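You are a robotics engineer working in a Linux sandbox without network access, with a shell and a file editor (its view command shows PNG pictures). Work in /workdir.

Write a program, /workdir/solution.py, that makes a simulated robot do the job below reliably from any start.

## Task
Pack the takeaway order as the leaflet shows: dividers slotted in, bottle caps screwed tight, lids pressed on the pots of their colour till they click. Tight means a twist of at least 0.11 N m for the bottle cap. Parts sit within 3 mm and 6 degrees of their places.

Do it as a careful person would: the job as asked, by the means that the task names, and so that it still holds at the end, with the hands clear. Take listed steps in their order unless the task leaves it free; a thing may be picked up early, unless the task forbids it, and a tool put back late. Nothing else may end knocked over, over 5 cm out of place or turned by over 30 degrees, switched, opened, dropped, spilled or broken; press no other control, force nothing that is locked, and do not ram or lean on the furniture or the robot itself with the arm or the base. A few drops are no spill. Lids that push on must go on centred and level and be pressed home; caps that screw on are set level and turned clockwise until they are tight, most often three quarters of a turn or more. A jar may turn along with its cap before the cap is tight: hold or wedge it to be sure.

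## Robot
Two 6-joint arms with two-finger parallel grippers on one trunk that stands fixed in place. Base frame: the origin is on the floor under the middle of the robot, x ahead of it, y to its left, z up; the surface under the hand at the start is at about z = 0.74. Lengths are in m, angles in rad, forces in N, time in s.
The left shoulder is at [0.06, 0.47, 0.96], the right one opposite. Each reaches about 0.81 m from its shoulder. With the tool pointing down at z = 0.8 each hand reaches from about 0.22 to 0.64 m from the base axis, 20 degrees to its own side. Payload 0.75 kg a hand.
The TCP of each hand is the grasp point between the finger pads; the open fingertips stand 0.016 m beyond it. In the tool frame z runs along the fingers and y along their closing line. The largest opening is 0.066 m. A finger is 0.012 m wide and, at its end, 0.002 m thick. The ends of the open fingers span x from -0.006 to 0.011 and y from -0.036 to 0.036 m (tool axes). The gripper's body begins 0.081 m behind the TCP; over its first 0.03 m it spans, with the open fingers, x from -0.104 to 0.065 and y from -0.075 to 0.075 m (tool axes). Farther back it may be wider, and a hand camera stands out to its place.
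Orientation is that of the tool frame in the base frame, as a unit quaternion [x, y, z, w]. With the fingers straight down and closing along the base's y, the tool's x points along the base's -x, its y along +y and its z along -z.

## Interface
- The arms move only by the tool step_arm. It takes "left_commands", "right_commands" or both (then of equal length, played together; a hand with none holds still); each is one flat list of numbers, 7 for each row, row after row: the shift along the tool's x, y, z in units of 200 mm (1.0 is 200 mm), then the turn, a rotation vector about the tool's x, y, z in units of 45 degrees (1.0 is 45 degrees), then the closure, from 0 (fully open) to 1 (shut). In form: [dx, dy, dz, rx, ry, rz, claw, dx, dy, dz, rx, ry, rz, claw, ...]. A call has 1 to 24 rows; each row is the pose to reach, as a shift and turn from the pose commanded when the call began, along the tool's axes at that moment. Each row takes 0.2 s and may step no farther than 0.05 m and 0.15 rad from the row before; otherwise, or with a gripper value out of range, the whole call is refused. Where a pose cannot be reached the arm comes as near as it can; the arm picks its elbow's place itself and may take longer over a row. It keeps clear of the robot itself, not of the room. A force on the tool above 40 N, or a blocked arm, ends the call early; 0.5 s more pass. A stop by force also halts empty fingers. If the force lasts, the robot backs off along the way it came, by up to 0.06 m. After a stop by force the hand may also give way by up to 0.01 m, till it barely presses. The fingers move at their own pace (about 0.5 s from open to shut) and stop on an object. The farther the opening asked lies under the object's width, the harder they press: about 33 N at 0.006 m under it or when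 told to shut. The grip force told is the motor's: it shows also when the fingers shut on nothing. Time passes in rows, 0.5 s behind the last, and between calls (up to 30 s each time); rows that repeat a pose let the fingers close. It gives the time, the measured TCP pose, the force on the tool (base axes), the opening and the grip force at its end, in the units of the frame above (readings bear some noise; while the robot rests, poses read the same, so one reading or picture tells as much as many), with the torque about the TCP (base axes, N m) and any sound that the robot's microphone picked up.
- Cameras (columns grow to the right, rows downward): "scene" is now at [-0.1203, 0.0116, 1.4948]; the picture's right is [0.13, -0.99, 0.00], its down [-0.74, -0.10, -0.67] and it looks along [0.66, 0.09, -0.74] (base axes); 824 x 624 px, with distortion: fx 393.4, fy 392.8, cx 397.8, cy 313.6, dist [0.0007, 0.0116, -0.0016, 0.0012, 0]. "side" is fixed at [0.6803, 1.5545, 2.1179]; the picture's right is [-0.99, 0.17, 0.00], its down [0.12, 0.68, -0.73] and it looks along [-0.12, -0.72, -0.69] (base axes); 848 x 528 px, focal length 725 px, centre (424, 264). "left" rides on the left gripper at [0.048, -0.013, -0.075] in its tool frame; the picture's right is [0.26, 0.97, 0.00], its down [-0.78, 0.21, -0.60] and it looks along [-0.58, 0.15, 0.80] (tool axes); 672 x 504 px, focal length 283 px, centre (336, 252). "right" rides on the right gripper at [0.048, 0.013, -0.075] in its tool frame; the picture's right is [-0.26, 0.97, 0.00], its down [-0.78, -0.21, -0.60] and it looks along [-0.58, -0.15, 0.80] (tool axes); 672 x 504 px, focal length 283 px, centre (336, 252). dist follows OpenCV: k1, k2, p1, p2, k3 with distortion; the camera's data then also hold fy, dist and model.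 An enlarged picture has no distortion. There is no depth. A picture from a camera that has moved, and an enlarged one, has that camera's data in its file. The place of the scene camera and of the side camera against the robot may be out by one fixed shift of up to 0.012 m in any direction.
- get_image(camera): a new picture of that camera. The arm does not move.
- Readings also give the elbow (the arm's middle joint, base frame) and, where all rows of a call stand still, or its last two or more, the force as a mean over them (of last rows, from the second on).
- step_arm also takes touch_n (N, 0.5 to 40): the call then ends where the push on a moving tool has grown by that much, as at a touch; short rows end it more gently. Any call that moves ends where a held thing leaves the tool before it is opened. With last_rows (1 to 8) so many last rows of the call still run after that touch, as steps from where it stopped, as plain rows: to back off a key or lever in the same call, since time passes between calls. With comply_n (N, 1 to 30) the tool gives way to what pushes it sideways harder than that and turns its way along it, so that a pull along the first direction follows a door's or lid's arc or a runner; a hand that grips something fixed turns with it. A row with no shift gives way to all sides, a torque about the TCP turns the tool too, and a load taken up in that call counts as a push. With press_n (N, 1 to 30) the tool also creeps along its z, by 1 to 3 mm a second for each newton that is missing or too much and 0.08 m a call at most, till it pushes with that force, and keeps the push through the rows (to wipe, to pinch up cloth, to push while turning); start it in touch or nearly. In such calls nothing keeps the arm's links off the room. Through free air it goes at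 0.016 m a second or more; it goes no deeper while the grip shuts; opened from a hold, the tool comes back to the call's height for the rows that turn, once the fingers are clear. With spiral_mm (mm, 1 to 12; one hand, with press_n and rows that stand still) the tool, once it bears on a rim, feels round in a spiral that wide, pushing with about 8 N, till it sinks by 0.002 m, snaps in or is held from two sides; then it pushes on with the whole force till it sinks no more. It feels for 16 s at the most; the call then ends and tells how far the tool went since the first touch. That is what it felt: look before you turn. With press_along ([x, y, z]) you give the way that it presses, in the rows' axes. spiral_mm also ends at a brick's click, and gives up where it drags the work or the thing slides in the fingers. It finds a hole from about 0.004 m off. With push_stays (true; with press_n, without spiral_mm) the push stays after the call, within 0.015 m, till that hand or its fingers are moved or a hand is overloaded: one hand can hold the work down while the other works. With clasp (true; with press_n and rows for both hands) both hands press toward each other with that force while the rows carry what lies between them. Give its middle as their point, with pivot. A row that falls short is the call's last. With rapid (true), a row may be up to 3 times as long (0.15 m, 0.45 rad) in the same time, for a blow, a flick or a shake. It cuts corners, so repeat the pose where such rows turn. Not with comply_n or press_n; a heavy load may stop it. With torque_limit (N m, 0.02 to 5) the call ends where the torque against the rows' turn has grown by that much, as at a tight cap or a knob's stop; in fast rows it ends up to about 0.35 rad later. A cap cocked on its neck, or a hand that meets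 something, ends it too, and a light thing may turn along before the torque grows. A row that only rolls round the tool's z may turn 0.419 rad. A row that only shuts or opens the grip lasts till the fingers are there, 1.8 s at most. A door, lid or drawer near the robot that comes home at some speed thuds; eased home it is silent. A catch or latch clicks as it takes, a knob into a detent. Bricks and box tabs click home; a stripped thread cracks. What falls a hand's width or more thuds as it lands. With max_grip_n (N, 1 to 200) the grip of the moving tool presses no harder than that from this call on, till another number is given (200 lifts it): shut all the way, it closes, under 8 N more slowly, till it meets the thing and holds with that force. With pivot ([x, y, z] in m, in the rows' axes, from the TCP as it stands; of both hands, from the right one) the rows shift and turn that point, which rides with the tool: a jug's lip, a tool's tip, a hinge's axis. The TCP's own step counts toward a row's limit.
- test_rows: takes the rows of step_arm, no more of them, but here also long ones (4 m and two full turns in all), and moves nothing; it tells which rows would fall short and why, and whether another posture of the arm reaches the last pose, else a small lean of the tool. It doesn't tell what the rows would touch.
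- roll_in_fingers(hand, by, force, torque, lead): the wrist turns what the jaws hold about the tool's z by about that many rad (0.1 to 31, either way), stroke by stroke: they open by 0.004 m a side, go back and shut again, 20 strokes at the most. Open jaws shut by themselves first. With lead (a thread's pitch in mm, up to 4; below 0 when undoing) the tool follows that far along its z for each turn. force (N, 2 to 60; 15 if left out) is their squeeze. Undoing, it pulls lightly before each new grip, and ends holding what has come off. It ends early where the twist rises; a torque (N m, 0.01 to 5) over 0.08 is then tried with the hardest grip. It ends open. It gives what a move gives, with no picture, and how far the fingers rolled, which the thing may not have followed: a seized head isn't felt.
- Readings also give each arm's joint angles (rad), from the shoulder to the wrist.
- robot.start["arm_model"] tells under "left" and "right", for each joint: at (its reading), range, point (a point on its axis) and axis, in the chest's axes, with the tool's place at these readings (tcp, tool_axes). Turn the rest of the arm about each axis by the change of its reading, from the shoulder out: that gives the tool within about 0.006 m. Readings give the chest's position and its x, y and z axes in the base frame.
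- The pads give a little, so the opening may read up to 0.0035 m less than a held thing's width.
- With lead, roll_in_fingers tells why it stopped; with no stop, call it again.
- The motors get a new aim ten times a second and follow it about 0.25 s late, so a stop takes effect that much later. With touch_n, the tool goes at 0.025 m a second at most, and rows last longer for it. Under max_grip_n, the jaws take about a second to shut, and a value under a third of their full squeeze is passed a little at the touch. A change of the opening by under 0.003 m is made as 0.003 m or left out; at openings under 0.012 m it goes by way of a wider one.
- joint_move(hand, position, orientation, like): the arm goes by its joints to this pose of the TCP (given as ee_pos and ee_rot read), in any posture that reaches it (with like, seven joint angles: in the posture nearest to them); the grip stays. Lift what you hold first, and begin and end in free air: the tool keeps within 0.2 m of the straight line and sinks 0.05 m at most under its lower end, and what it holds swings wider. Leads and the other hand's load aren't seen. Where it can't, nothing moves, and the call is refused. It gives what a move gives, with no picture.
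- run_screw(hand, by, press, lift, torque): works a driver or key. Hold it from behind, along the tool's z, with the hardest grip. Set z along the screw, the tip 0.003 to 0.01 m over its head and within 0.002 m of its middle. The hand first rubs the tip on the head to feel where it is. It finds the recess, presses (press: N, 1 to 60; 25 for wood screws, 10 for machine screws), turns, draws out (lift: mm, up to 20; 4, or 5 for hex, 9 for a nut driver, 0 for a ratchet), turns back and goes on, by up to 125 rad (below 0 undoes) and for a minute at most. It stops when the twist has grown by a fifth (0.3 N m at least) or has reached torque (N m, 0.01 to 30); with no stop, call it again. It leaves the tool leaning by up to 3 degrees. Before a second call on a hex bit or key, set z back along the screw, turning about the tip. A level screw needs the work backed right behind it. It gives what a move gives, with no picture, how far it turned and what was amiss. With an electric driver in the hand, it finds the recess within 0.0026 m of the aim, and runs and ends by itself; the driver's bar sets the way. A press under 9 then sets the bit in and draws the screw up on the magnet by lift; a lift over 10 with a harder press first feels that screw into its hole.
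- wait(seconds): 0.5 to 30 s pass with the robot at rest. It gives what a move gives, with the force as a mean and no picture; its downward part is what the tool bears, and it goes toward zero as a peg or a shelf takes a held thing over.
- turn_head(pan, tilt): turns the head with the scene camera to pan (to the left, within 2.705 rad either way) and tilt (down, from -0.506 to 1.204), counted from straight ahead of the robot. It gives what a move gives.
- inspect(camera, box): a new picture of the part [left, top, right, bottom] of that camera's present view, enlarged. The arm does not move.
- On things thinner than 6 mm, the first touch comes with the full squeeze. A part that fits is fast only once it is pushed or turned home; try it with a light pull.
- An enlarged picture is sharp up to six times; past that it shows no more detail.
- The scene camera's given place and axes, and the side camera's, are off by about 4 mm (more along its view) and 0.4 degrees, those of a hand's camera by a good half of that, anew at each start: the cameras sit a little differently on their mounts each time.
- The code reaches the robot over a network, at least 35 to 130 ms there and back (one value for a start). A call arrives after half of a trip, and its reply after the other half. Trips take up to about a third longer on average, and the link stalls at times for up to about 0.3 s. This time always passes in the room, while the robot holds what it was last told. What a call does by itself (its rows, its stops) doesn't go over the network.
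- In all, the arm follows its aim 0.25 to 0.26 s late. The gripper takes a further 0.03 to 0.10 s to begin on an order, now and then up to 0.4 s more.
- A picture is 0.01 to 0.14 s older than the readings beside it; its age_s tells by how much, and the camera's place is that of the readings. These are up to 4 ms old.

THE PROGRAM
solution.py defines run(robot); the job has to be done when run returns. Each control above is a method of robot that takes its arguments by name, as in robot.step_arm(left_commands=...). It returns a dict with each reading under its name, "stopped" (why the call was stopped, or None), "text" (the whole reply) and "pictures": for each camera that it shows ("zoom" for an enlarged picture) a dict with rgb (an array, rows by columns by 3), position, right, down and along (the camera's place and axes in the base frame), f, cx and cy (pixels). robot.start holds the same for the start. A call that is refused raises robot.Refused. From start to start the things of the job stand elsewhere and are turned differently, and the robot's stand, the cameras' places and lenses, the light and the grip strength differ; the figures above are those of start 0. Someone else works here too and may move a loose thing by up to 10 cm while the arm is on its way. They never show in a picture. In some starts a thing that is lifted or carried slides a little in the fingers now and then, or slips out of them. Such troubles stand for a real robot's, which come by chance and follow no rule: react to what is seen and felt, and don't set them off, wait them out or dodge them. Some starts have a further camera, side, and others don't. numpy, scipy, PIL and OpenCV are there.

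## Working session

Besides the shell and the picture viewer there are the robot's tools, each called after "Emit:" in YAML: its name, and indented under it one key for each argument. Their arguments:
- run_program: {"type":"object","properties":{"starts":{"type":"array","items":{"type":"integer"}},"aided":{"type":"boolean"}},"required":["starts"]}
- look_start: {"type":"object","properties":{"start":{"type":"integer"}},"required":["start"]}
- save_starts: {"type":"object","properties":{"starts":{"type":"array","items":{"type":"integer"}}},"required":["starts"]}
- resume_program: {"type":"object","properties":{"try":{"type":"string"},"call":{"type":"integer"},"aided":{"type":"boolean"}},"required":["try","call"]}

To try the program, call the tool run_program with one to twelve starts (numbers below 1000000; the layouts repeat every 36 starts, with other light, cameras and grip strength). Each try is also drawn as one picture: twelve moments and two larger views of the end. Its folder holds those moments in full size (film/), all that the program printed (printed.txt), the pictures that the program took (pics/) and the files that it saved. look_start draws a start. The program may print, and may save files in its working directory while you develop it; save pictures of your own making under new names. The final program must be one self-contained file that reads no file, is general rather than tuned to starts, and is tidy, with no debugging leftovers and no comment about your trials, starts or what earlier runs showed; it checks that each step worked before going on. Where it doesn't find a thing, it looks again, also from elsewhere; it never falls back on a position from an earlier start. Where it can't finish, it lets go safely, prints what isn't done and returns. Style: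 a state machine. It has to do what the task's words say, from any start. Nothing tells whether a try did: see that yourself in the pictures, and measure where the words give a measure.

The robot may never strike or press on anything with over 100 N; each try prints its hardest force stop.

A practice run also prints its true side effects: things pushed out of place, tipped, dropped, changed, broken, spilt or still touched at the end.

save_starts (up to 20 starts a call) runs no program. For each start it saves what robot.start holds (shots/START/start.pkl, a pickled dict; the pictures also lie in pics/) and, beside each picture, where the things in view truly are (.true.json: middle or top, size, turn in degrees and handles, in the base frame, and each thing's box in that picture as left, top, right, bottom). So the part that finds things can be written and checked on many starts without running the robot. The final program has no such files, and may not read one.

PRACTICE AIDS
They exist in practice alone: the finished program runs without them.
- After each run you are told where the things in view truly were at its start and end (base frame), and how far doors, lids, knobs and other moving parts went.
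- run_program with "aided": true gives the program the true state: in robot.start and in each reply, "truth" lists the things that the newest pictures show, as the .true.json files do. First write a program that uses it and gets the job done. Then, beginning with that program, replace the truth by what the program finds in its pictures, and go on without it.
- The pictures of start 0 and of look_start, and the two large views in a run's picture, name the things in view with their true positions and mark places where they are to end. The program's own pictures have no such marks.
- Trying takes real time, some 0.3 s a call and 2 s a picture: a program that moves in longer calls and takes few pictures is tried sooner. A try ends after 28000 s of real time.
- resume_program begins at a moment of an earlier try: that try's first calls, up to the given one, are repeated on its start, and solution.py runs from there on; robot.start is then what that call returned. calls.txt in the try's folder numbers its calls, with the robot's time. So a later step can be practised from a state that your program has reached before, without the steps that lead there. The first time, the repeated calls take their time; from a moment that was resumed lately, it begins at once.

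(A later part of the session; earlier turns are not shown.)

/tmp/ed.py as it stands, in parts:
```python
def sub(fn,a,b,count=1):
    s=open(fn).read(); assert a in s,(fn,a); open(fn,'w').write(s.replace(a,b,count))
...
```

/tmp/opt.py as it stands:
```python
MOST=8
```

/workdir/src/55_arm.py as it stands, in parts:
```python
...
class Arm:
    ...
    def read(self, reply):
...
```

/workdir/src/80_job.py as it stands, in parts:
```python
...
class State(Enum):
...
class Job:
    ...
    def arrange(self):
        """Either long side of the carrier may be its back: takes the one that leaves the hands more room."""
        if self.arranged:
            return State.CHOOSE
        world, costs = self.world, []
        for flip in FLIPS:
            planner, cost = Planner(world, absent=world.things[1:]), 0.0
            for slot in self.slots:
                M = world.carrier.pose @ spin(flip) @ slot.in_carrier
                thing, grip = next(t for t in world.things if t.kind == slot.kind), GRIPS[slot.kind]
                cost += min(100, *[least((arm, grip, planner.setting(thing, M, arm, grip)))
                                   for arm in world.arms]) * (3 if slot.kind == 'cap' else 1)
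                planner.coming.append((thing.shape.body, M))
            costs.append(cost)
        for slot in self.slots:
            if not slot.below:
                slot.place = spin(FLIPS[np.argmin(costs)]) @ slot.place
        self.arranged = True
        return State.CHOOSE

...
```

```bash
cd /workdir; cat src/60_world.py src/70_planning.py
```

```text
# ------------------------------------------------------------------------------------------------------- world

INVENTORY = (['carrier', 'leaflet', 'rack', 'long divider'] + 2 * ['short divider'] + 3 * ['bottle']
             + [c + part for part in (' pot', ' lid') for c in SAUCES] + 2 * ['toast'] + 3 * ['cap'])
ON_TABLE = sigmas(7, 0.4, 0.3, 6)
FLAT = np.array([1, 1, 0, 0, 0, 1])                 # the ways in which a standing thing can move
SLIDE = np.array([5, 0.3, 4, 10, 90, 10]) * MM      # of a thing in the fingers
SHOVE = sigmas(3, 1.5, 1.5, 2)                      # of one that has been touched
SHARP = 1.6 * MM                                    # per pixel, up to which a picture can tell such a jump
RACK_SLOTS = [shift(0, y, 7 * MM) for y in (0.04, 0.0, -0.04)]
YAWS = {'leaflet': (-24, 25, 4), 'rack': (-180, 180, 9)}        # at which these are looked for, in degrees
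TABLE_LOW, TABLE_HIGH = np.array([0.17, -0.62]), np.array([0.86, 0.85])


def given_pose(picture):
    u, _, v = np.linalg.svd(np.stack([picture['right'], picture['down'], picture['along']], 1))
    return pose(u @ v, picture['position'])


def on_the_table(M):
    return upright([*M[:2, 3], TABLE], yaw_of(M))


class World:
    """What is known of the robot and the things, and the looking that keeps it up to date."""

    def __init__(self, robot):
        self.robot = robot
        self.rng = np.random.default_rng(0)
        self.belief = Filter()
        self.arms = [Arm(self, name) for name in SIDES]
        pictures = robot.start['pictures']
        self.scene = Camera(self.belief, 'scene', given_pose(pictures['scene']), sigmas(8, 10, 0.5, 0.5))
        self.cameras = [self.scene] + [arm.camera for arm in self.arms]
        for camera in self.cameras:
            camera.lens = View(pictures[camera.name], np.ones(3))
            camera.lens.rgb = None
            camera.grey = np.full(3, 128.0)
        self.things = [Thing(self.belief, kind) for kind in INVENTORY]
        self.carrier, self.leaflet, self.rack = self.things[:3]
        self.leaflet.local = spin(-np.pi / 2)
        for divider, slot in zip(self.things[3:6], RACK_SLOTS):
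            divider.reset(self.rack, slot, sigmas(1, 0.4, 1, 0.5))
            divider.found = True
        self.table = np.array([[0.29, -0.25], [0.29, 0.25]])
        self.sounds = ''
        self.read(robot.start)

    def read(self, reply):
        self.sounds += reply.get('heard', '')
        for arm in self.arms:
            arm.read(reply)

    def photograph(self, camera, around=None):
        """A new picture, enlarged to the part that shows some points if they are given."""
        if around is None:
            reply = self.robot.get_image(camera=camera.name)
        else:
            lens = camera.lens
            pixels = lens.project(carry(inv(camera.pose), around))
            low, high = np.clip(pixels.min(0), 0, lens.size), np.clip(pixels.max(0), 0, lens.size)
            size = lens.size * np.clip(((high - low + 12) / lens.size).max(), 1 / 5, 0.98)
            low = np.clip((low + high - size) / 2, 0, lens.size - size)
            reply = self.robot.inspect(camera=camera.name, box=[int(round(v)) for v in (*low, *(low + size))])
        self.sounds += reply.get('heard', '')
        return reply['pictures'][camera.name if around is None else 'zoom']

    def bodies(self, camera):
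        """Everything that may stand in the way of a view: body, pose and the thing that it is, if any."""
        robot = [(PLATFORM, np.eye(4))] + [(body, M) for arm in self.arms for body, M in arm.bodies()
                                           if body is not arm.palm or camera is not arm.camera]
        return [(*part, None) for part in robot] + [(t.shape.body, t.pose, t) for t in self.things if t.known]

    def obstacles(self, *but):
        standing = [t for t in self.things if t.known and not t.carried_by
                    and not any(t is other or t.rides_on(other) for other in but)]
        return [(PLATFORM, np.eye(4))] + [(t.shape.body, t.pose) for t in standing]

    def on_table(self, points):
        """Whether points lie over that part of the table which is spanned by the things that have stood on it."""
        feet = [carry(t.pose, t.shape.body.corners)[:, :2] for t in self.things if t.known and t.parent is None]
        feet = np.concatenate(feet + [self.table])
        hull = ConvexHull(feet)
        self.table = feet[hull.vertices]
        return np.all(points[..., :2] @ hull.equations[:, :2].T + hull.equations[:, 2] < 0, -1)

    def member(self, camera, thing, company, bodies):
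        """A thing as one of a company that moves with its first, and the bodies that may hide it or blend with it."""
        C, M, shape = camera.pose, thing.pose, thing.shape
        ray = carry(M, shape.body.middle) - C[:3, 3]
        wide = np.arcsin(min(1, (shape.body.radius + 0.03) / norm(ray)))
        screens = []
        for body, B, other in bodies:
            towards = carry(B, body.middle) - C[:3, 3]
            apart = np.arccos(np.clip(ray @ towards / norm(ray) / norm(towards), -1, 1))
            near = norm(towards) < body.radius or apart < wide + np.arcsin(body.radius / norm(towards))
            if near and other is not thing:
                blends = np.array([other is not None and other.shape.colour in ALIKE.get(c, ()) for c in range(ANY + 1)])
                screens.append((body, inv(B) @ C, blends, inv(B) @ M if other in company else None))
        return shape, inv(company[0].pose) @ M, screens

    def group(self, camera, company):
        bodies = self.bodies(camera)
        return [self.member(camera, thing, company, bodies) for thing in company]

    def riders(self, thing):
        return [other for other in self.things if other.rides_on(thing)]

    def closures(self, thing):
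        return [other for other in self.things if other.parent is thing and other.fast]

    def top(self, thing):
        """The height of a thing with what rides on it."""
        return max(carry(inv(thing.pose) @ t.pose, t.shape.body.high)[2] for t in [thing, *self.riders(thing)])

    def missing(self):
        return [thing for thing in self.things if not thing.known]

    def fit(self, view, camera, thing, riders=(), jump=np.zeros(6)):
        group = self.group(camera, [thing, *riders])
        return fit_group(view, group, inv(camera.pose) @ thing.pose, thing.doubt(camera) + np.diag(jump ** 2), self.rng)

    def table_grey(self, camera, picture):
        view, C = View(picture, np.full(3, 128.0)), camera.pose
        pixels = np.stack(np.meshgrid(*[np.arange(8, n - 8, 12) for n in view.size]), -1).reshape(-1, 2)
        rays = np.c_[(pixels - view.centre) / view.f, np.ones(len(pixels))] @ C[:3, :3].T
        spots = C[:2, 3] + rays[:, :2] * (TABLE - C[2, 3]) / np.minimum(rays[:, 2:], -1e-3)
        free = ~view.covered([(body, inv(C) @ B) for body, B, *_ in self.bodies(camera)], 6)[pixels[:, 1], pixels[:, 0]]
        colours = view.rgb[pixels[:, 1], pixels[:, 0]]
        tint = np.abs(colours / (colours.mean(1, keepdims=True) + 1) - camera.grey / camera.grey.mean()).max(1)
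        bare = free & (tint < 0.14) & np.all((spots > [0.27, -0.4]) & (spots < [0.8, 0.62]), 1)
        if bare.sum() > 40:
            camera.grey = np.median(colours[bare], 0)
        return camera.grey

    def absorb(self, A, fit, floor):
        self.belief.update(A, *fit.damped(floor))

    def measure(self, view, camera, thing, focus):
        """Fits a thing near where it is expected, or else farther off, the more so if it is in focus. Only a good fit counts.

        A view from afar, or of a plate's edge, can't tell a jump; nor is one believed of a held thing that has just been seen.
        """
        closures, held = self.closures(thing), isinstance(thing.parent, Arm)
        eye = carry(inv(thing.pose), camera.position)
        blur = (0.15 + 400 / view.f) * norm(eye)
        floor = thing.shape.vagueness * sigmas(0.15 + 0.8 * blur, 0.3 + 0.8 * blur, 0.25, 0.1)
        edge_on = thing.shape.size[1] < 5 * MM and abs(eye[1]) < 0.02 + 0.2 * norm(eye)
        telling = norm(eye) < SHARP * view.f and not edge_on and not (held and thing.steady)
        fit = self.fit(view, camera, thing, closures, SLIDE * (held and telling))
        if fit is None:
            return
        fit.felt, doubt, jump = held, thing.doubt(camera), np.zeros(6)
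        if held and telling and fit.evidence(floor, doubt + np.diag(SLIDE ** 2)) > fit.evidence(floor, doubt) + 2:
            jump = SLIDE
        step = SLIDE if held else SHOVE * (1 if thing.parent else FLAT)
        for scale, below, lead in ((1, 0.65 * (not held), 0.2), (3.5, 0.9 * focus, 0.12)):
            if telling and fit.expected >= 35 and fit.share < below:
                wide = self.fit(view, camera, thing, closures, scale * step)
                if wide and wide.beats(fit, lead):
                    fit, jump = wide, scale * step
        if fit.good:
            thing.loosen(jump)
            thing.steady |= telling and fit.share > 0.7
            self.absorb(thing.sensitivity_from(camera), fit, floor)
        for member in (thing, *closures):
            member.fit = fit

    def gone(self, thing):
        """Whether the latest picture lacks most edges of a thing and of what rides on it, or has them far off."""
        fits = [t.fit for t in [thing, *self.riders(thing)] if t.fit and not t.fast]
        expected = sum(fit.expected for fit in fits)
        far_off = thing.fit is not None and thing.fit.share > 0.8 and thing.fit.surprise > 30
        return expected >= 30 and (far_off or sum(fit.matched for fit in fits) < 0.35 * expected)

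    def lose(self, thing):
        """Gives a thing up as missing from wherever it was."""
        if thing.slot:
            thing.slot.empty()
        thing.attach(None)
        thing.found = False

    def measure_fingers(self, view, arm):
        for s, shape in FINGER_SHAPES.items():
            M = inv(arm.camera.local) @ shift(y=s * arm.opening / 2)
            A = np.zeros((6, len(self.belief.cov)))
            A[:, arm.camera.span] = -adjoint(inv(M))
            fit = fit_group(view, [(shape, np.eye(4), [])], M, A @ self.belief.cov @ A.T, self.rng)
            if fit and fit.good:
                self.absorb(A, fit, sigmas(0.15, 0.2, 0.15, 0.15))

    def lock(self, view, arm, things):
        """Roughly finds a hand camera's pose from all standing things at once, so that no single one misleads it."""
        camera, anchor = arm.camera, things[0]
        group, M = self.group(camera, things), inv(camera.pose) @ anchor.pose
        fit = fit_group(view, group, M, anchor.doubt(camera), self.rng)
        if fit and fit.share < 0.55:
            kept = self.belief.cov.copy()
            self.belief.loosen(arm.drift, 2 * JOINT_DRIFT)
            wide = fit_group(view, group, M, anchor.doubt(camera), self.rng)
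            if wide.share > fit.share + 0.15:
                fit = wide
            else:
                self.belief.cov = kept
        if fit and fit.share > 0.4:
            self.absorb(anchor.sensitivity_from(camera), fit, sigmas(1.5, 1.5, 0.4, 0.4))
        return fit is None or fit.share > 0.4 or Edges(view, group, M).spread(anchor.doubt(camera)) < 2.5

    def look(self, camera, around=None, focus=None):
        """Takes a picture, brings every thing in it up to date and searches it for those that are missing."""
        picture = self.photograph(camera, around)
        view = View(picture, self.table_grey(camera, picture))
        arm = camera.parent
        if arm and around is None and not arm.held:
            self.measure_fingers(view, arm)
        for thing in self.things:
            thing.fit = None
        known = [t for t in self.things if t.known and t is not self.leaflet]
        standing = [t for t in known if not t.carried_by]
        if arm and standing and not self.lock(view, arm, standing):
            return view
        for thing in known:
            if not thing.fast:
                self.measure(view, camera, thing, thing is focus)
        for thing in known:
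            if thing.parent is None and self.gone(thing):
                self.lose(thing)
        for thing in self.things:
            if not thing.found:
                self.search(view, camera, thing)
        return view

    def search(self, view, camera, thing):
        """Tries its last place and the likeliest few others on the table for a missing thing and what rides on it."""
        to_camera, riders = inv(camera.pose), self.riders(thing)
        members = [(t.shape, inv(thing.pose) @ t.pose) for t in [thing, *riders]]
        scale = view.f / norm(carry(to_camera, [0.45, camera.position[1], TABLE]))
        covered = view.covered([(body, to_camera @ B) for body, B, _ in self.bodies(camera)], 2)
        colours = Colours(view, members, scale, covered)
        tried = [on_the_table(thing.pose)]
        for M in self.proposals(view, to_camera, thing, colours):
            if all(norm((M - other)[:3, 3]) > 0.02 or abs(wrap(yaw_of(M) - yaw_of(other))) > 0.3 for other in tried):
                tried.append(M)
            if len(tried) > 10:
                break
        thing.found, best = True, None
        for M in tried:
            thing.reset(None, M, ON_TABLE)
            fit = self.fit(view, camera, thing, riders)
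            if (fit and fit.good and fit.matched >= 20 and (best is None or fit.merit > best[0])
                    and colours.merit(to_camera @ M @ from_twist(fit.twist), 2 * (fit.share - 0.6))):
                best = fit.merit, M @ from_twist(fit.twist)
            if best and best[0] > 0.75 and not riders:
                break
        thing.found = best is not None
        thing.reset(None, on_the_table(best[1]) if best else tried[0], ON_TABLE)
        if best:
            thing.fit = self.fit(view, camera, thing, riders)
            if thing.fit and thing is not self.leaflet:
                thing.loosen(sigmas(50, 0, 0, 0))
                self.absorb(thing.sensitivity_from(camera), thing.fit, sigmas(0.8, 0.8, 0.4, 0.3))

    def proposals(self, view, to_camera, thing, colours):
        """Poses on the table at which the picture has a thing's colour, the likeliest first."""
        shape = thing.shape
        step = np.clip(shape.body.radius / 8, 5 * MM, 10 * MM)
        x, y = np.meshgrid(*[np.arange(a, b, step) for a, b in zip(TABLE_LOW, TABLE_HIGH)])
        spots = np.c_[x.ravel(), y.ravel(), np.full(x.size, TABLE)]
        facing = yaw_of(thing.pose)
        seen = carry(to_camera, spots + turn(2, facing) @ shape.probes.mean(0))
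        size = int(np.clip(view.f * shape.size[:2].min() / 2 / np.median(norm(seen, axis=1)), 3, 99))
        spots = spots[view.look_up(cv2.blur(np.float32(colours.right), (size, size)), seen) > 0.2]
        for other in self.things:
            if other.known:
                spots = spots[other.shape.body.distance(carry(inv(other.pose), spots + [0, 0, 2 * MM])) > 0.01]
        yaws = facing + np.arange(*YAWS.get(thing.kind, (1,) if shape.round else (-90, 90, 9))) * DEG
        poses = upright(spots[:, None], yaws).reshape(-1, 4, 4)
        merit = np.concatenate([colours.merit(to_camera @ part, 0.6) for part in np.array_split(poses, 1 + len(poses) // 4000)])
        order = np.argsort(-merit)[:1500]
        return poses[order[merit[order] > 0]]


# ---------------------------------------------------------------------------------------------------- planning

PAD = np.array([3.6, 0, 14]) * MM       # middle of the fingertips' pads, in the tool's frame
FINGER_POINTS = np.concatenate([skin(FINGERTIP, 5 * MM), skin(KNUCKLE, 12 * MM)])
PALM_POINTS = np.concatenate([skin(part, 18 * MM) for part in PALM])
HEADINGS = np.arange(48) * np.pi / 24
FLIPS = np.array([0, np.pi])
CRUISE = TABLE + 0.13                   # above the tallest loose thing


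@dataclass(eq=False)
class Grip:
    """How a kind of thing is held. Lengths are in millimetres."""
    width: float
    height: float               # of the fingertips above its foot
    force: float
    spare: float                # by how much the fingers are wider as they come
    slack: float                # and as they leave
    rise: float                 # from where they hold it to where they are clear of it, in metres
    play: np.ndarray = None     # standard deviations of its pose in its place
    gates: tuple = ()           # heights over its place at which it enters something, with tolerances along x and y
    offsets: tuple = (0,)       # places along its length
    leans: tuple = (0, 8, -8, 15, -15, 22, -22, 29, -29, 36, -36, 43, 50, 57)     # degrees, along its length
    tilts: tuple = (0,)         # degrees, across it

    def __post_init__(self):
        lean, tilt, offset = (v.ravel() for v in np.meshgrid(self.leans, self.tilts, self.offsets))
        R = turn(0, tilt * DEG) @ pointing(0 * lean, lean * DEG)
        height = self.height + 2 * np.cos(lean * DEG) + 5 * np.abs(np.sin(lean * DEG))
        pads = np.c_[offset, np.clip(0.1 * tilt, -3, 3), height] * MM
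        self.grasps = pose(R, pads - R @ PAD)       # the tool in the thing's frame
        self.awkward = (lean / 22) ** 2 + (tilt / 10) ** 2 + (offset / 30) ** 2

    def opening_for(self, thing):
        """The fingers come less wide for what stands in the carrier."""
        return self.width + (self.slack if thing.slot and not thing.slot.below else self.spare)

    def only(self, grasp):
        grip = replace(self)
        grip.grasps, grip.awkward = grasp[None], np.zeros(1)
        return grip


GRIPS = {
    'long divider': Grip(3, 22, 30, 18, 9, 0.04, sigmas(0.5, 1, 1, 0.3), ((31, 0.8, 3), (15, 3, 0.8)),
                         (0, 16, -16, 48, -48, 62, -62)),
    'short divider': Grip(3, 22, 30, 11, 9, 0.04, sigmas(0.5, 1, 2, 2), ((38, 0.8, 2), (19, 3, 0.8)),
                          (16, -16, 22, -22, 30, -30, 40, -40, 50, -50)),
    'toast': Grip(29, 52, 5, 24, 12, 0.05, sigmas(2.5, 0.7, 1.5, 1.5), ((38, 3, 1.5),), (0, 12, -12, 24, -24)),
    'bottle': Grip(54, 62, 25, 12, 9, 0.07, sigmas(2, 0.5, 0.7, 1), ((38, 2, 2),)),
    'cap': Grip(36, 3, 20, 18, 10, 0.035, sigmas(0.4, 2, 2, 1), ((8, 0.8, 0.8),)),
    **{c + ' pot': Grip(51, 39, 12, 14, 7, 0.035, sigmas(2, 0.5, 0.7, 1), ((38, 3, 3),)) for c in SAUCES},
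    **{c + ' lid': Grip(58.5, 2, 12, 7.5, 5, 0.03, sigmas(0.4, 2.5, 2, 1), ((7, 0.8, 0.8),)) for c in SAUCES},
}
BY_CAP = replace(GRIPS['bottle'], width=36, height=112, force=60, spare=18, slack=12, rise=0.035)
BY_LID = replace(GRIPS['red pot'], width=58.5, height=47, spare=7.5, slack=5, rise=0.03)
TIPPING = replace(GRIPS['toast'], spare=37, leans=(0, 12, -12, 24, -24), offsets=(0, 16, -16),
                  tilts=(*range(-54, -11, 6), *range(12, 55, 6)))
TWIST = Grip(36, 4.5, 60, 18, 14, 0.035)
THUMB = Grip(0, 10, 10, 0, 0, 0.035)


def finger_points(opening):
    half = FINGER_POINTS + [0, opening / 2, 0]
    return np.concatenate([half, half * [1, -1, 1]])


def palm_points(arm):
    return np.concatenate([PALM_POINTS, carry(arm.camera.local, skin(LENS_HOUSING, 11 * MM))])


def clearance(poses, points, obstacles, far=0.03):
    """The least distance between some points, at each of their poses, and the obstacles; at most `far`."""
    least = np.full(len(poses), far)
    middle = (points.min(0) + points.max(0)) / 2
    centres, radius = carry(poses, middle), norm(points - middle, axis=1).max()
    for body, M in obstacles:
        near = body.distance(carry(inv(M), centres), radius + far) < radius + far
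        if near.any():
            distances = body.distance(carry(inv(M) @ poses[near], points), far)
            least[near] = np.minimum(least[near], distances.min(1))
    return least


def reach_cost(arm, tools, rise):
    """How awkward it is for an arm to hold the tool at each pose and to lift it from there; infinite if it can't."""
    q = arm.joints_for(tools)
    fine = arm.reaches(tools, 0.07) & arm.reaches(shift(z=rise) @ tools, 0.03)
    return np.where(fine, (np.maximum(1.0 - q[..., 2], 0) / 0.25) ** 2 + (q[..., 5] / 2.2) ** 2, np.inf)


def stance_cost(arm, tools, opening, obstacles, target, rise):
    """Like reach_cost, with what a narrow space around the hand adds. The fingers may come near the target."""
    cost = reach_cost(arm, tools, rise)
    fine = np.isfinite(cost)
    if fine.any():
        poses, palm, fingers = tools[fine], palm_points(arm), finger_points(opening)
        upper = np.concatenate([palm, fingers[fingers[:, 2] < -0.03]])
        room = np.min([clearance(poses, fingers, obstacles, 0.012),
                       clearance(poses, palm, obstacles + [target], 0.016) - 4 * MM,
                       carry(poses, upper)[..., 2].min(1) - TABLE - 4 * MM], 0)
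        cost[fine] += np.where(room > 1 * MM, (np.maximum(9 * MM - room, 0) / (2.5 * MM)) ** 2, np.inf)
    return cost


def stances(arm, thing, grip, M, opening, obstacles, rise):
    """The cost of each grasp of a thing that stands at M, for each way in which it may be turned."""
    tools = M @ spin(turns_of(thing))[None] @ grip.grasps[:, None]
    cost = stance_cost(arm, tools.reshape(-1, 4, 4), opening * MM, obstacles, (thing.shape.body, M), rise)
    return cost.reshape(len(grip.grasps), -1)


def turns_of(thing):
    return HEADINGS if thing.shape.round else FLIPS


def sweep(arm, a, b, count):
    """Poses from a to b, swung round the shoulder, that tip nothing which is upright at both ends."""
    centre, ends = arm.base.position, []
    for tool in (a, b):
        x, y, z = carry(tool, [0, 0, -HAND]) - centre
        bearing = np.arctan2(y, x)
        ends.append([bearing, np.hypot(x, y), z, bearing + wrap(heading_of(tool) - bearing)])
    t = np.linspace(0, 1, count)[:, None]
    bearing, radius, z, heading = ((1 - t) * ends[0] + t * ends[1]).T
    first, last = (turn(2, -end[3]) @ tool[:3, :3] for end, tool in zip(ends, (a, b)))
    R = turn(2, heading) @ first @ Rotation.from_rotvec(t * Rotation.from_matrix(first.T @ last).as_rotvec()).as_matrix()
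    wrist = centre + np.c_[radius * np.cos(bearing), radius * np.sin(bearing), z]
    return pose(R, wrist + HAND * R[..., 2])


def within_reach(arm, tools):
    """The poses, each drawn level towards the shoulder as far as the arm's length asks, and bent no more than the wrist can."""
    wrists = carry(tools, [0, 0, -HAND]) - arm.base.position
    share = np.sqrt(np.maximum(REACH ** 2 - wrists[:, 2] ** 2, 0)) / norm(wrists[:, :2], axis=1)
    tools = pose(p=wrists * [1, 1, 0] * np.minimum(share - 1, 0)[:, None]) @ tools
    joints, most = arm.joints_for(tools), JOINT_HIGH[4] - 0.01
    for k in np.flatnonzero((joints[:, 4] > most) & (joints[:, 4] < most + 0.3)):
        tools[k] = arm.pose_at(np.r_[joints[k, :4], most, joints[k, 5]])
    return tools


def find_path(arm, goal, load, obstacles):
    """A way across everything, from above the tool to above a goal. None if there is none."""
    start = arm.pose
    points = np.concatenate([finger_points(arm.opening)[::2], palm_points(arm), load])
    count = 3 + int(max(norm((goal - start)[:3, 3]) / 0.015, np.abs(arm.joints_for(goal) - arm.reading).max() / 0.06))
    across = sweep(arm, start, goal, count)
    inwards = arm.base.position - across[:, :3, 3]
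    inwards = inwards * [1, 1, 0] / norm(inwards[:, :2], axis=1)[:, None]
    along = np.linspace(0, 1, count)
    hump = np.clip(4 * np.minimum(along, 1 - along), 0, 1)
    away = np.min([norm((across - end)[:, :2, 3], axis=1) for end in (start, goal)], 0) > 0.07
    for margin, retreat in itertools.product((0.025, 0.015, 0.008, 0.004), (0.0, 0.04, 0.09, 0.16)):
        base = pose(p=retreat * hump[:, None] * inwards) @ across
        heights, floor = base[:, 2, 3], np.where(away, CRUISE, TABLE + margin)
        heights = heights + np.maximum(floor - carry(base, points)[..., 2].min(1), 0)
        for _ in range(30):
            path = within_reach(arm, shift(z=arch(heights) - base[:, 2, 3]) @ base)
            low = (clearance(path, points, obstacles) < margin) | (arm.joints_for(path)[:, 4] < JOINT_LOW[4] + 0.03)
            if not low.any():
                break
            heights = np.where(low, path[:, 2, 3] + 0.01, heights)
        if not low.any() and arm.reaches(path).all():
            return path
    return None


def arch(heights):
    """The lowest curve above the heights that never sags, held level for a little longer round each peak."""
    padded = np.pad(heights, 1, 'edge')
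    heights = np.max([padded[:-2], padded[1:-1], padded[2:]], 0)
    i, j, k = np.meshgrid(*[np.arange(len(heights))] * 3, indexing='ij', sparse=True)
    chords = heights[i] + (heights[j] - heights[i]) * (k - i) / np.maximum(j - i, 1)
    return np.where((i <= k) & (k <= j), chords, -np.inf).max((0, 1))
```

```bash
cd /workdir; python3 - <<'E'
exec(open('/tmp/ed.py').read())
sub('src/80_job.py','        return State.CHOOSE\n\n\n    def slant_in','        return State.CHOOSE\n\n    def slant_in')
E
cp -r src /tmp/src_027; dev/build.sh dev/harness.py dev/x_run.py /tmp/opt.py; cat dev/harness.py dev/x_run.py
```

```text
2542 solution.py


# ---- development harness
import pickle, time, io, base64, zlib, traceback
np.set_printoptions(precision=4, suppress=True, linewidth=200)
RESUME=None
class Recorder:
    def __init__(s, robot):
        s.robot=robot; s.start=robot.start; s.Refused=robot.Refused; s.log=[('start',{},s.pack(robot.start))]; s.truth=robot.start.get('truth'); s.n=0; s.spent=0; s.marks=[]; s.looks=[]; s.notes=[]; s.clock=robot.start.get('clock',0)
    def pack(s,r):
        r=dict(r)
        if r.get('pictures'): r['pictures']={k:{**p,'rgb':cv2.imencode('.png',p['rgb'],[cv2.IMWRITE_PNG_COMPRESSION,1])[1].tobytes()} for k,p in r['pictures'].items()}
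        return r
    def __getattr__(s,name):
        f=getattr(s.robot,name)
        def call(**kw):
            t=time.time(); r=f(**kw); s.spent+=time.time()-t; s.n+=1; s.log.append((name,kw,s.pack(r))); s.clock=r.get('clock',s.clock); s.last=r
            if 'truth' in r: s.truth=r['truth']
            return r
        return call
    def save(s,**extra):
        pickle.dump(dict(log=s.log,marks=s.marks,looks=s.looks,notes=s.notes,**extra),open('log.pkl','wb'))
def all_grips(): return {**GRIPS,**{k:v for k,v in globals().items() if isinstance(v,Grip)}}
def freeze(job):
    names={id(v):('shape',k) for k,v in SHAPES.items()}; names.update({id(v):('grip',k) for k,v in all_grips().items()})
    class P(pickle.Pickler):
        def persistent_id(s,o):
            if o is job.world.robot: return ('robot',0)
            if isinstance(o,type) and globals().get(o.__name__) is o and o.__module__==Job.__module__: return ('class',o.__name__)
            if isinstance(o,State): return ('state',o.name)
            if isinstance(o,Purpose): return ('purpose',o.name)
            return names.get(id(o))
    f=io.BytesIO(); P(f,2).dump(job); return zlib.compress(f.getvalue(),1)
def thaw(data,robot):
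    class U(pickle.Unpickler):
        def persistent_load(s,p): return {'robot':lambda k:robot,'shape':SHAPES.get,'class':globals().get,'state':lambda k:State[k],'purpose':lambda k:Purpose[k],'grip':all_grips().get}[p[0]](p[1])
    return U(io.BytesIO(zlib.decompress(data))).load()
def note(job,*a):
    r=job.world.robot; r.notes.append('%4d %6.1f '%(r.n,r.clock)+' '.join(map(str,a)))
def drive(job,stop=lambda job:False):
    r=job.world.robot
    try:
        while job.state is not State.DONE and not stop(job):
            r.marks.append((r.n,job.state.name,freeze(job)))
            m=job.move; st=job.state
            k=job.troubles; job.step()
            if job.troubles>k: note(job,'TROUBLE')
            m=job.move
            if m and m.thing:
                t=m.thing; extra=''
                if st is State.CHOOSE and m.grasp is not None: extra='%s %s span %.0f cost %.1f lean %.0f off %.0f %s'%(m.purpose.name,m.arm.name,m.span/DEG,m.cost,lean_of(m.grasp@pose(turn(0,np.pi)))/DEG,carry(m.grasp,PAD)[0]/MM,'' if m.slot else 'RELAY')
                elif st is State.GRIP: extra='open %.1f inhand %s'%(m.arm.opening/MM,(to_twist(m.grasp@t.local)/np.repeat([MM,DEG],3)).round(1))
                elif st.name=='TIP': extra='open %.1f'%(m.arm.opening/MM)
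                elif st.name in('CARRY','SET','CHECK','SCREW','PRESS','SLANT_IN','BACK_OUT'):
                    e=to_twist(inv(m.target)@t.pose)/np.repeat([MM,DEG],3); extra='err %s'%e.round(1)
                if t.fit and st is not State.CHOOSE: extra+=' fit %d/%d'%(t.fit.matched,t.fit.expected)
                note(job,st.name,t.kind,extra)
            else: note(job,st.name)
    except Exception: print(traceback.format_exc()[-1500:])
    r.marks.append((r.n,job.state.name,freeze(job)))
JOB=[]; _look=World.look
def logged_look(w,camera,around=None,focus=None):
    if JOB: w.robot.looks.append((w.robot.n+1,camera.name,around,{},freeze(JOB[0])))
    return _look(w,camera,around,focus)
World.look=logged_look
def begin(robot):
    JOB.append(begin2(robot)); return JOB[0]
def begin2(robot):
    robot=Recorder(robot)
    if RESUME:
        robot.n=RESUME[0]; job=thaw(base64.b64decode(RESUME[1]),robot)
        for t in job.world.things: t.steady=getattr(t,'steady',False)
        return job
    return Job(robot)
def finish(job):
    r=job.world.robot; r.save(first=RESUME[0] if RESUME else 0); open('notes.txt','w').write('\n'.join(r.notes)+'\n'); print('calls',r.n,'clock',r.clock,'done',sum(s.done for st in job.steps for s in st))
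import re
def tell(job,what,M,push,pic=True):
    w=job.world; r=w.robot.last; a=push.arm; pic=pic and w.robot.truth is not None
    if pic: w.photograph(w.scene,carry(job.move.thing.pose,box((-50,50),(-50,50),(-110,40))))
    T=sorted([t for t in w.robot.truth if 'div' not in t['name'] and norm(np.array(t['centre'][:2])-M[:2,3])<.02],key=lambda t:t['centre'][2]) if pic else []
    note(job,'   ',what,'d',((a.pose@push.frame-job.move.thing.pose)[:3,3]/MM).round(1),'F',a.force.round(),'Tz %.2f'%a.torque[2],(r['stopped'] or '')[:18],
         'b %s y%.0f t%.0f z%.0f t%.0f rel %.0f'%((np.array(T[0]['centre'])*1e3).astype(int),T[0]['yaw'],T[0]['tilt'],T[1]['centre'][2]*1e3,T[1]['tilt'],(T[1]['yaw']-T[0]['yaw'])%360) if len(T)==2 else '',*[l[:90] for l in r['text'].split('\n') if not re.match('left|right|chest|head|clock|stopped',l)])

KIND={'takeaway carrier':'carrier','ayran bottle':'bottle','relish pot':'red pot','mustard pot':'yellow pot','herb dip pot':'green pot','wrapped toast':'toast','bottle cap':'cap','red pot lid':'red lid','green pot lid':'green lid','yellow pot lid':'yellow lid'}
def judge(job):
    """True misses at the end, in an aided run."""
    w=job.world
    if w.robot.truth is None: return
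    T={}
    for cam in w.cameras:
        w.photograph(cam)
        for t in w.robot.truth: T[t['name'],tuple(t['centre'])]=t
    T=list(T.values()); c=[t for t in T if 'carrier' in t['name']][0]
    C=upright([*c['centre'][:2],TABLE],yaw_of(w.carrier.pose)+wrap(c['yaw']*DEG-yaw_of(w.carrier.pose),np.pi)); out=[]
    for s in job.slots:
        if not s.thing: continue
        M=C@(s.below.place if s.below else np.eye(4))@s.place
        own=[t for t in T if KIND.get(t['name'],t['name'])==s.kind]
        if not own: continue
        t=min(own,key=lambda t:norm(t['centre'][:2]-M[:2,3])); d=norm(t['centre'][:2]-M[:2,3])/MM
        yaw=0 if SHAPES[s.kind].round else wrap(t['yaw']*DEG-yaw_of(M),np.pi)/DEG
        out.append('%s%.1f%s%s%s'%(s.kind[0]+s.kind[-1],d,'/y%.0f'%yaw if abs(yaw)>1.5 else '','/t%.0f'%t['tilt'] if t['tilt']>1 else '','/z%.0f'%((t['foot_top_z'][0]-M[2,3])/MM) if abs(t['foot_top_z'][0]-M[2,3])>1.2*MM else ''))
    print('true',' '.join(out))
def run(robot):
    job=begin(robot); drive(job,lambda j: j.world.robot.n>globals().get('STOP',1e9) or j.troubles>globals().get('MOST',8) or all(s.done for st in j.steps[:globals().get('UNTIL',99)] for s in st) and 'UNTIL' in globals() and j.state is State.CHOOSE); judge(job); finish(job)
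```

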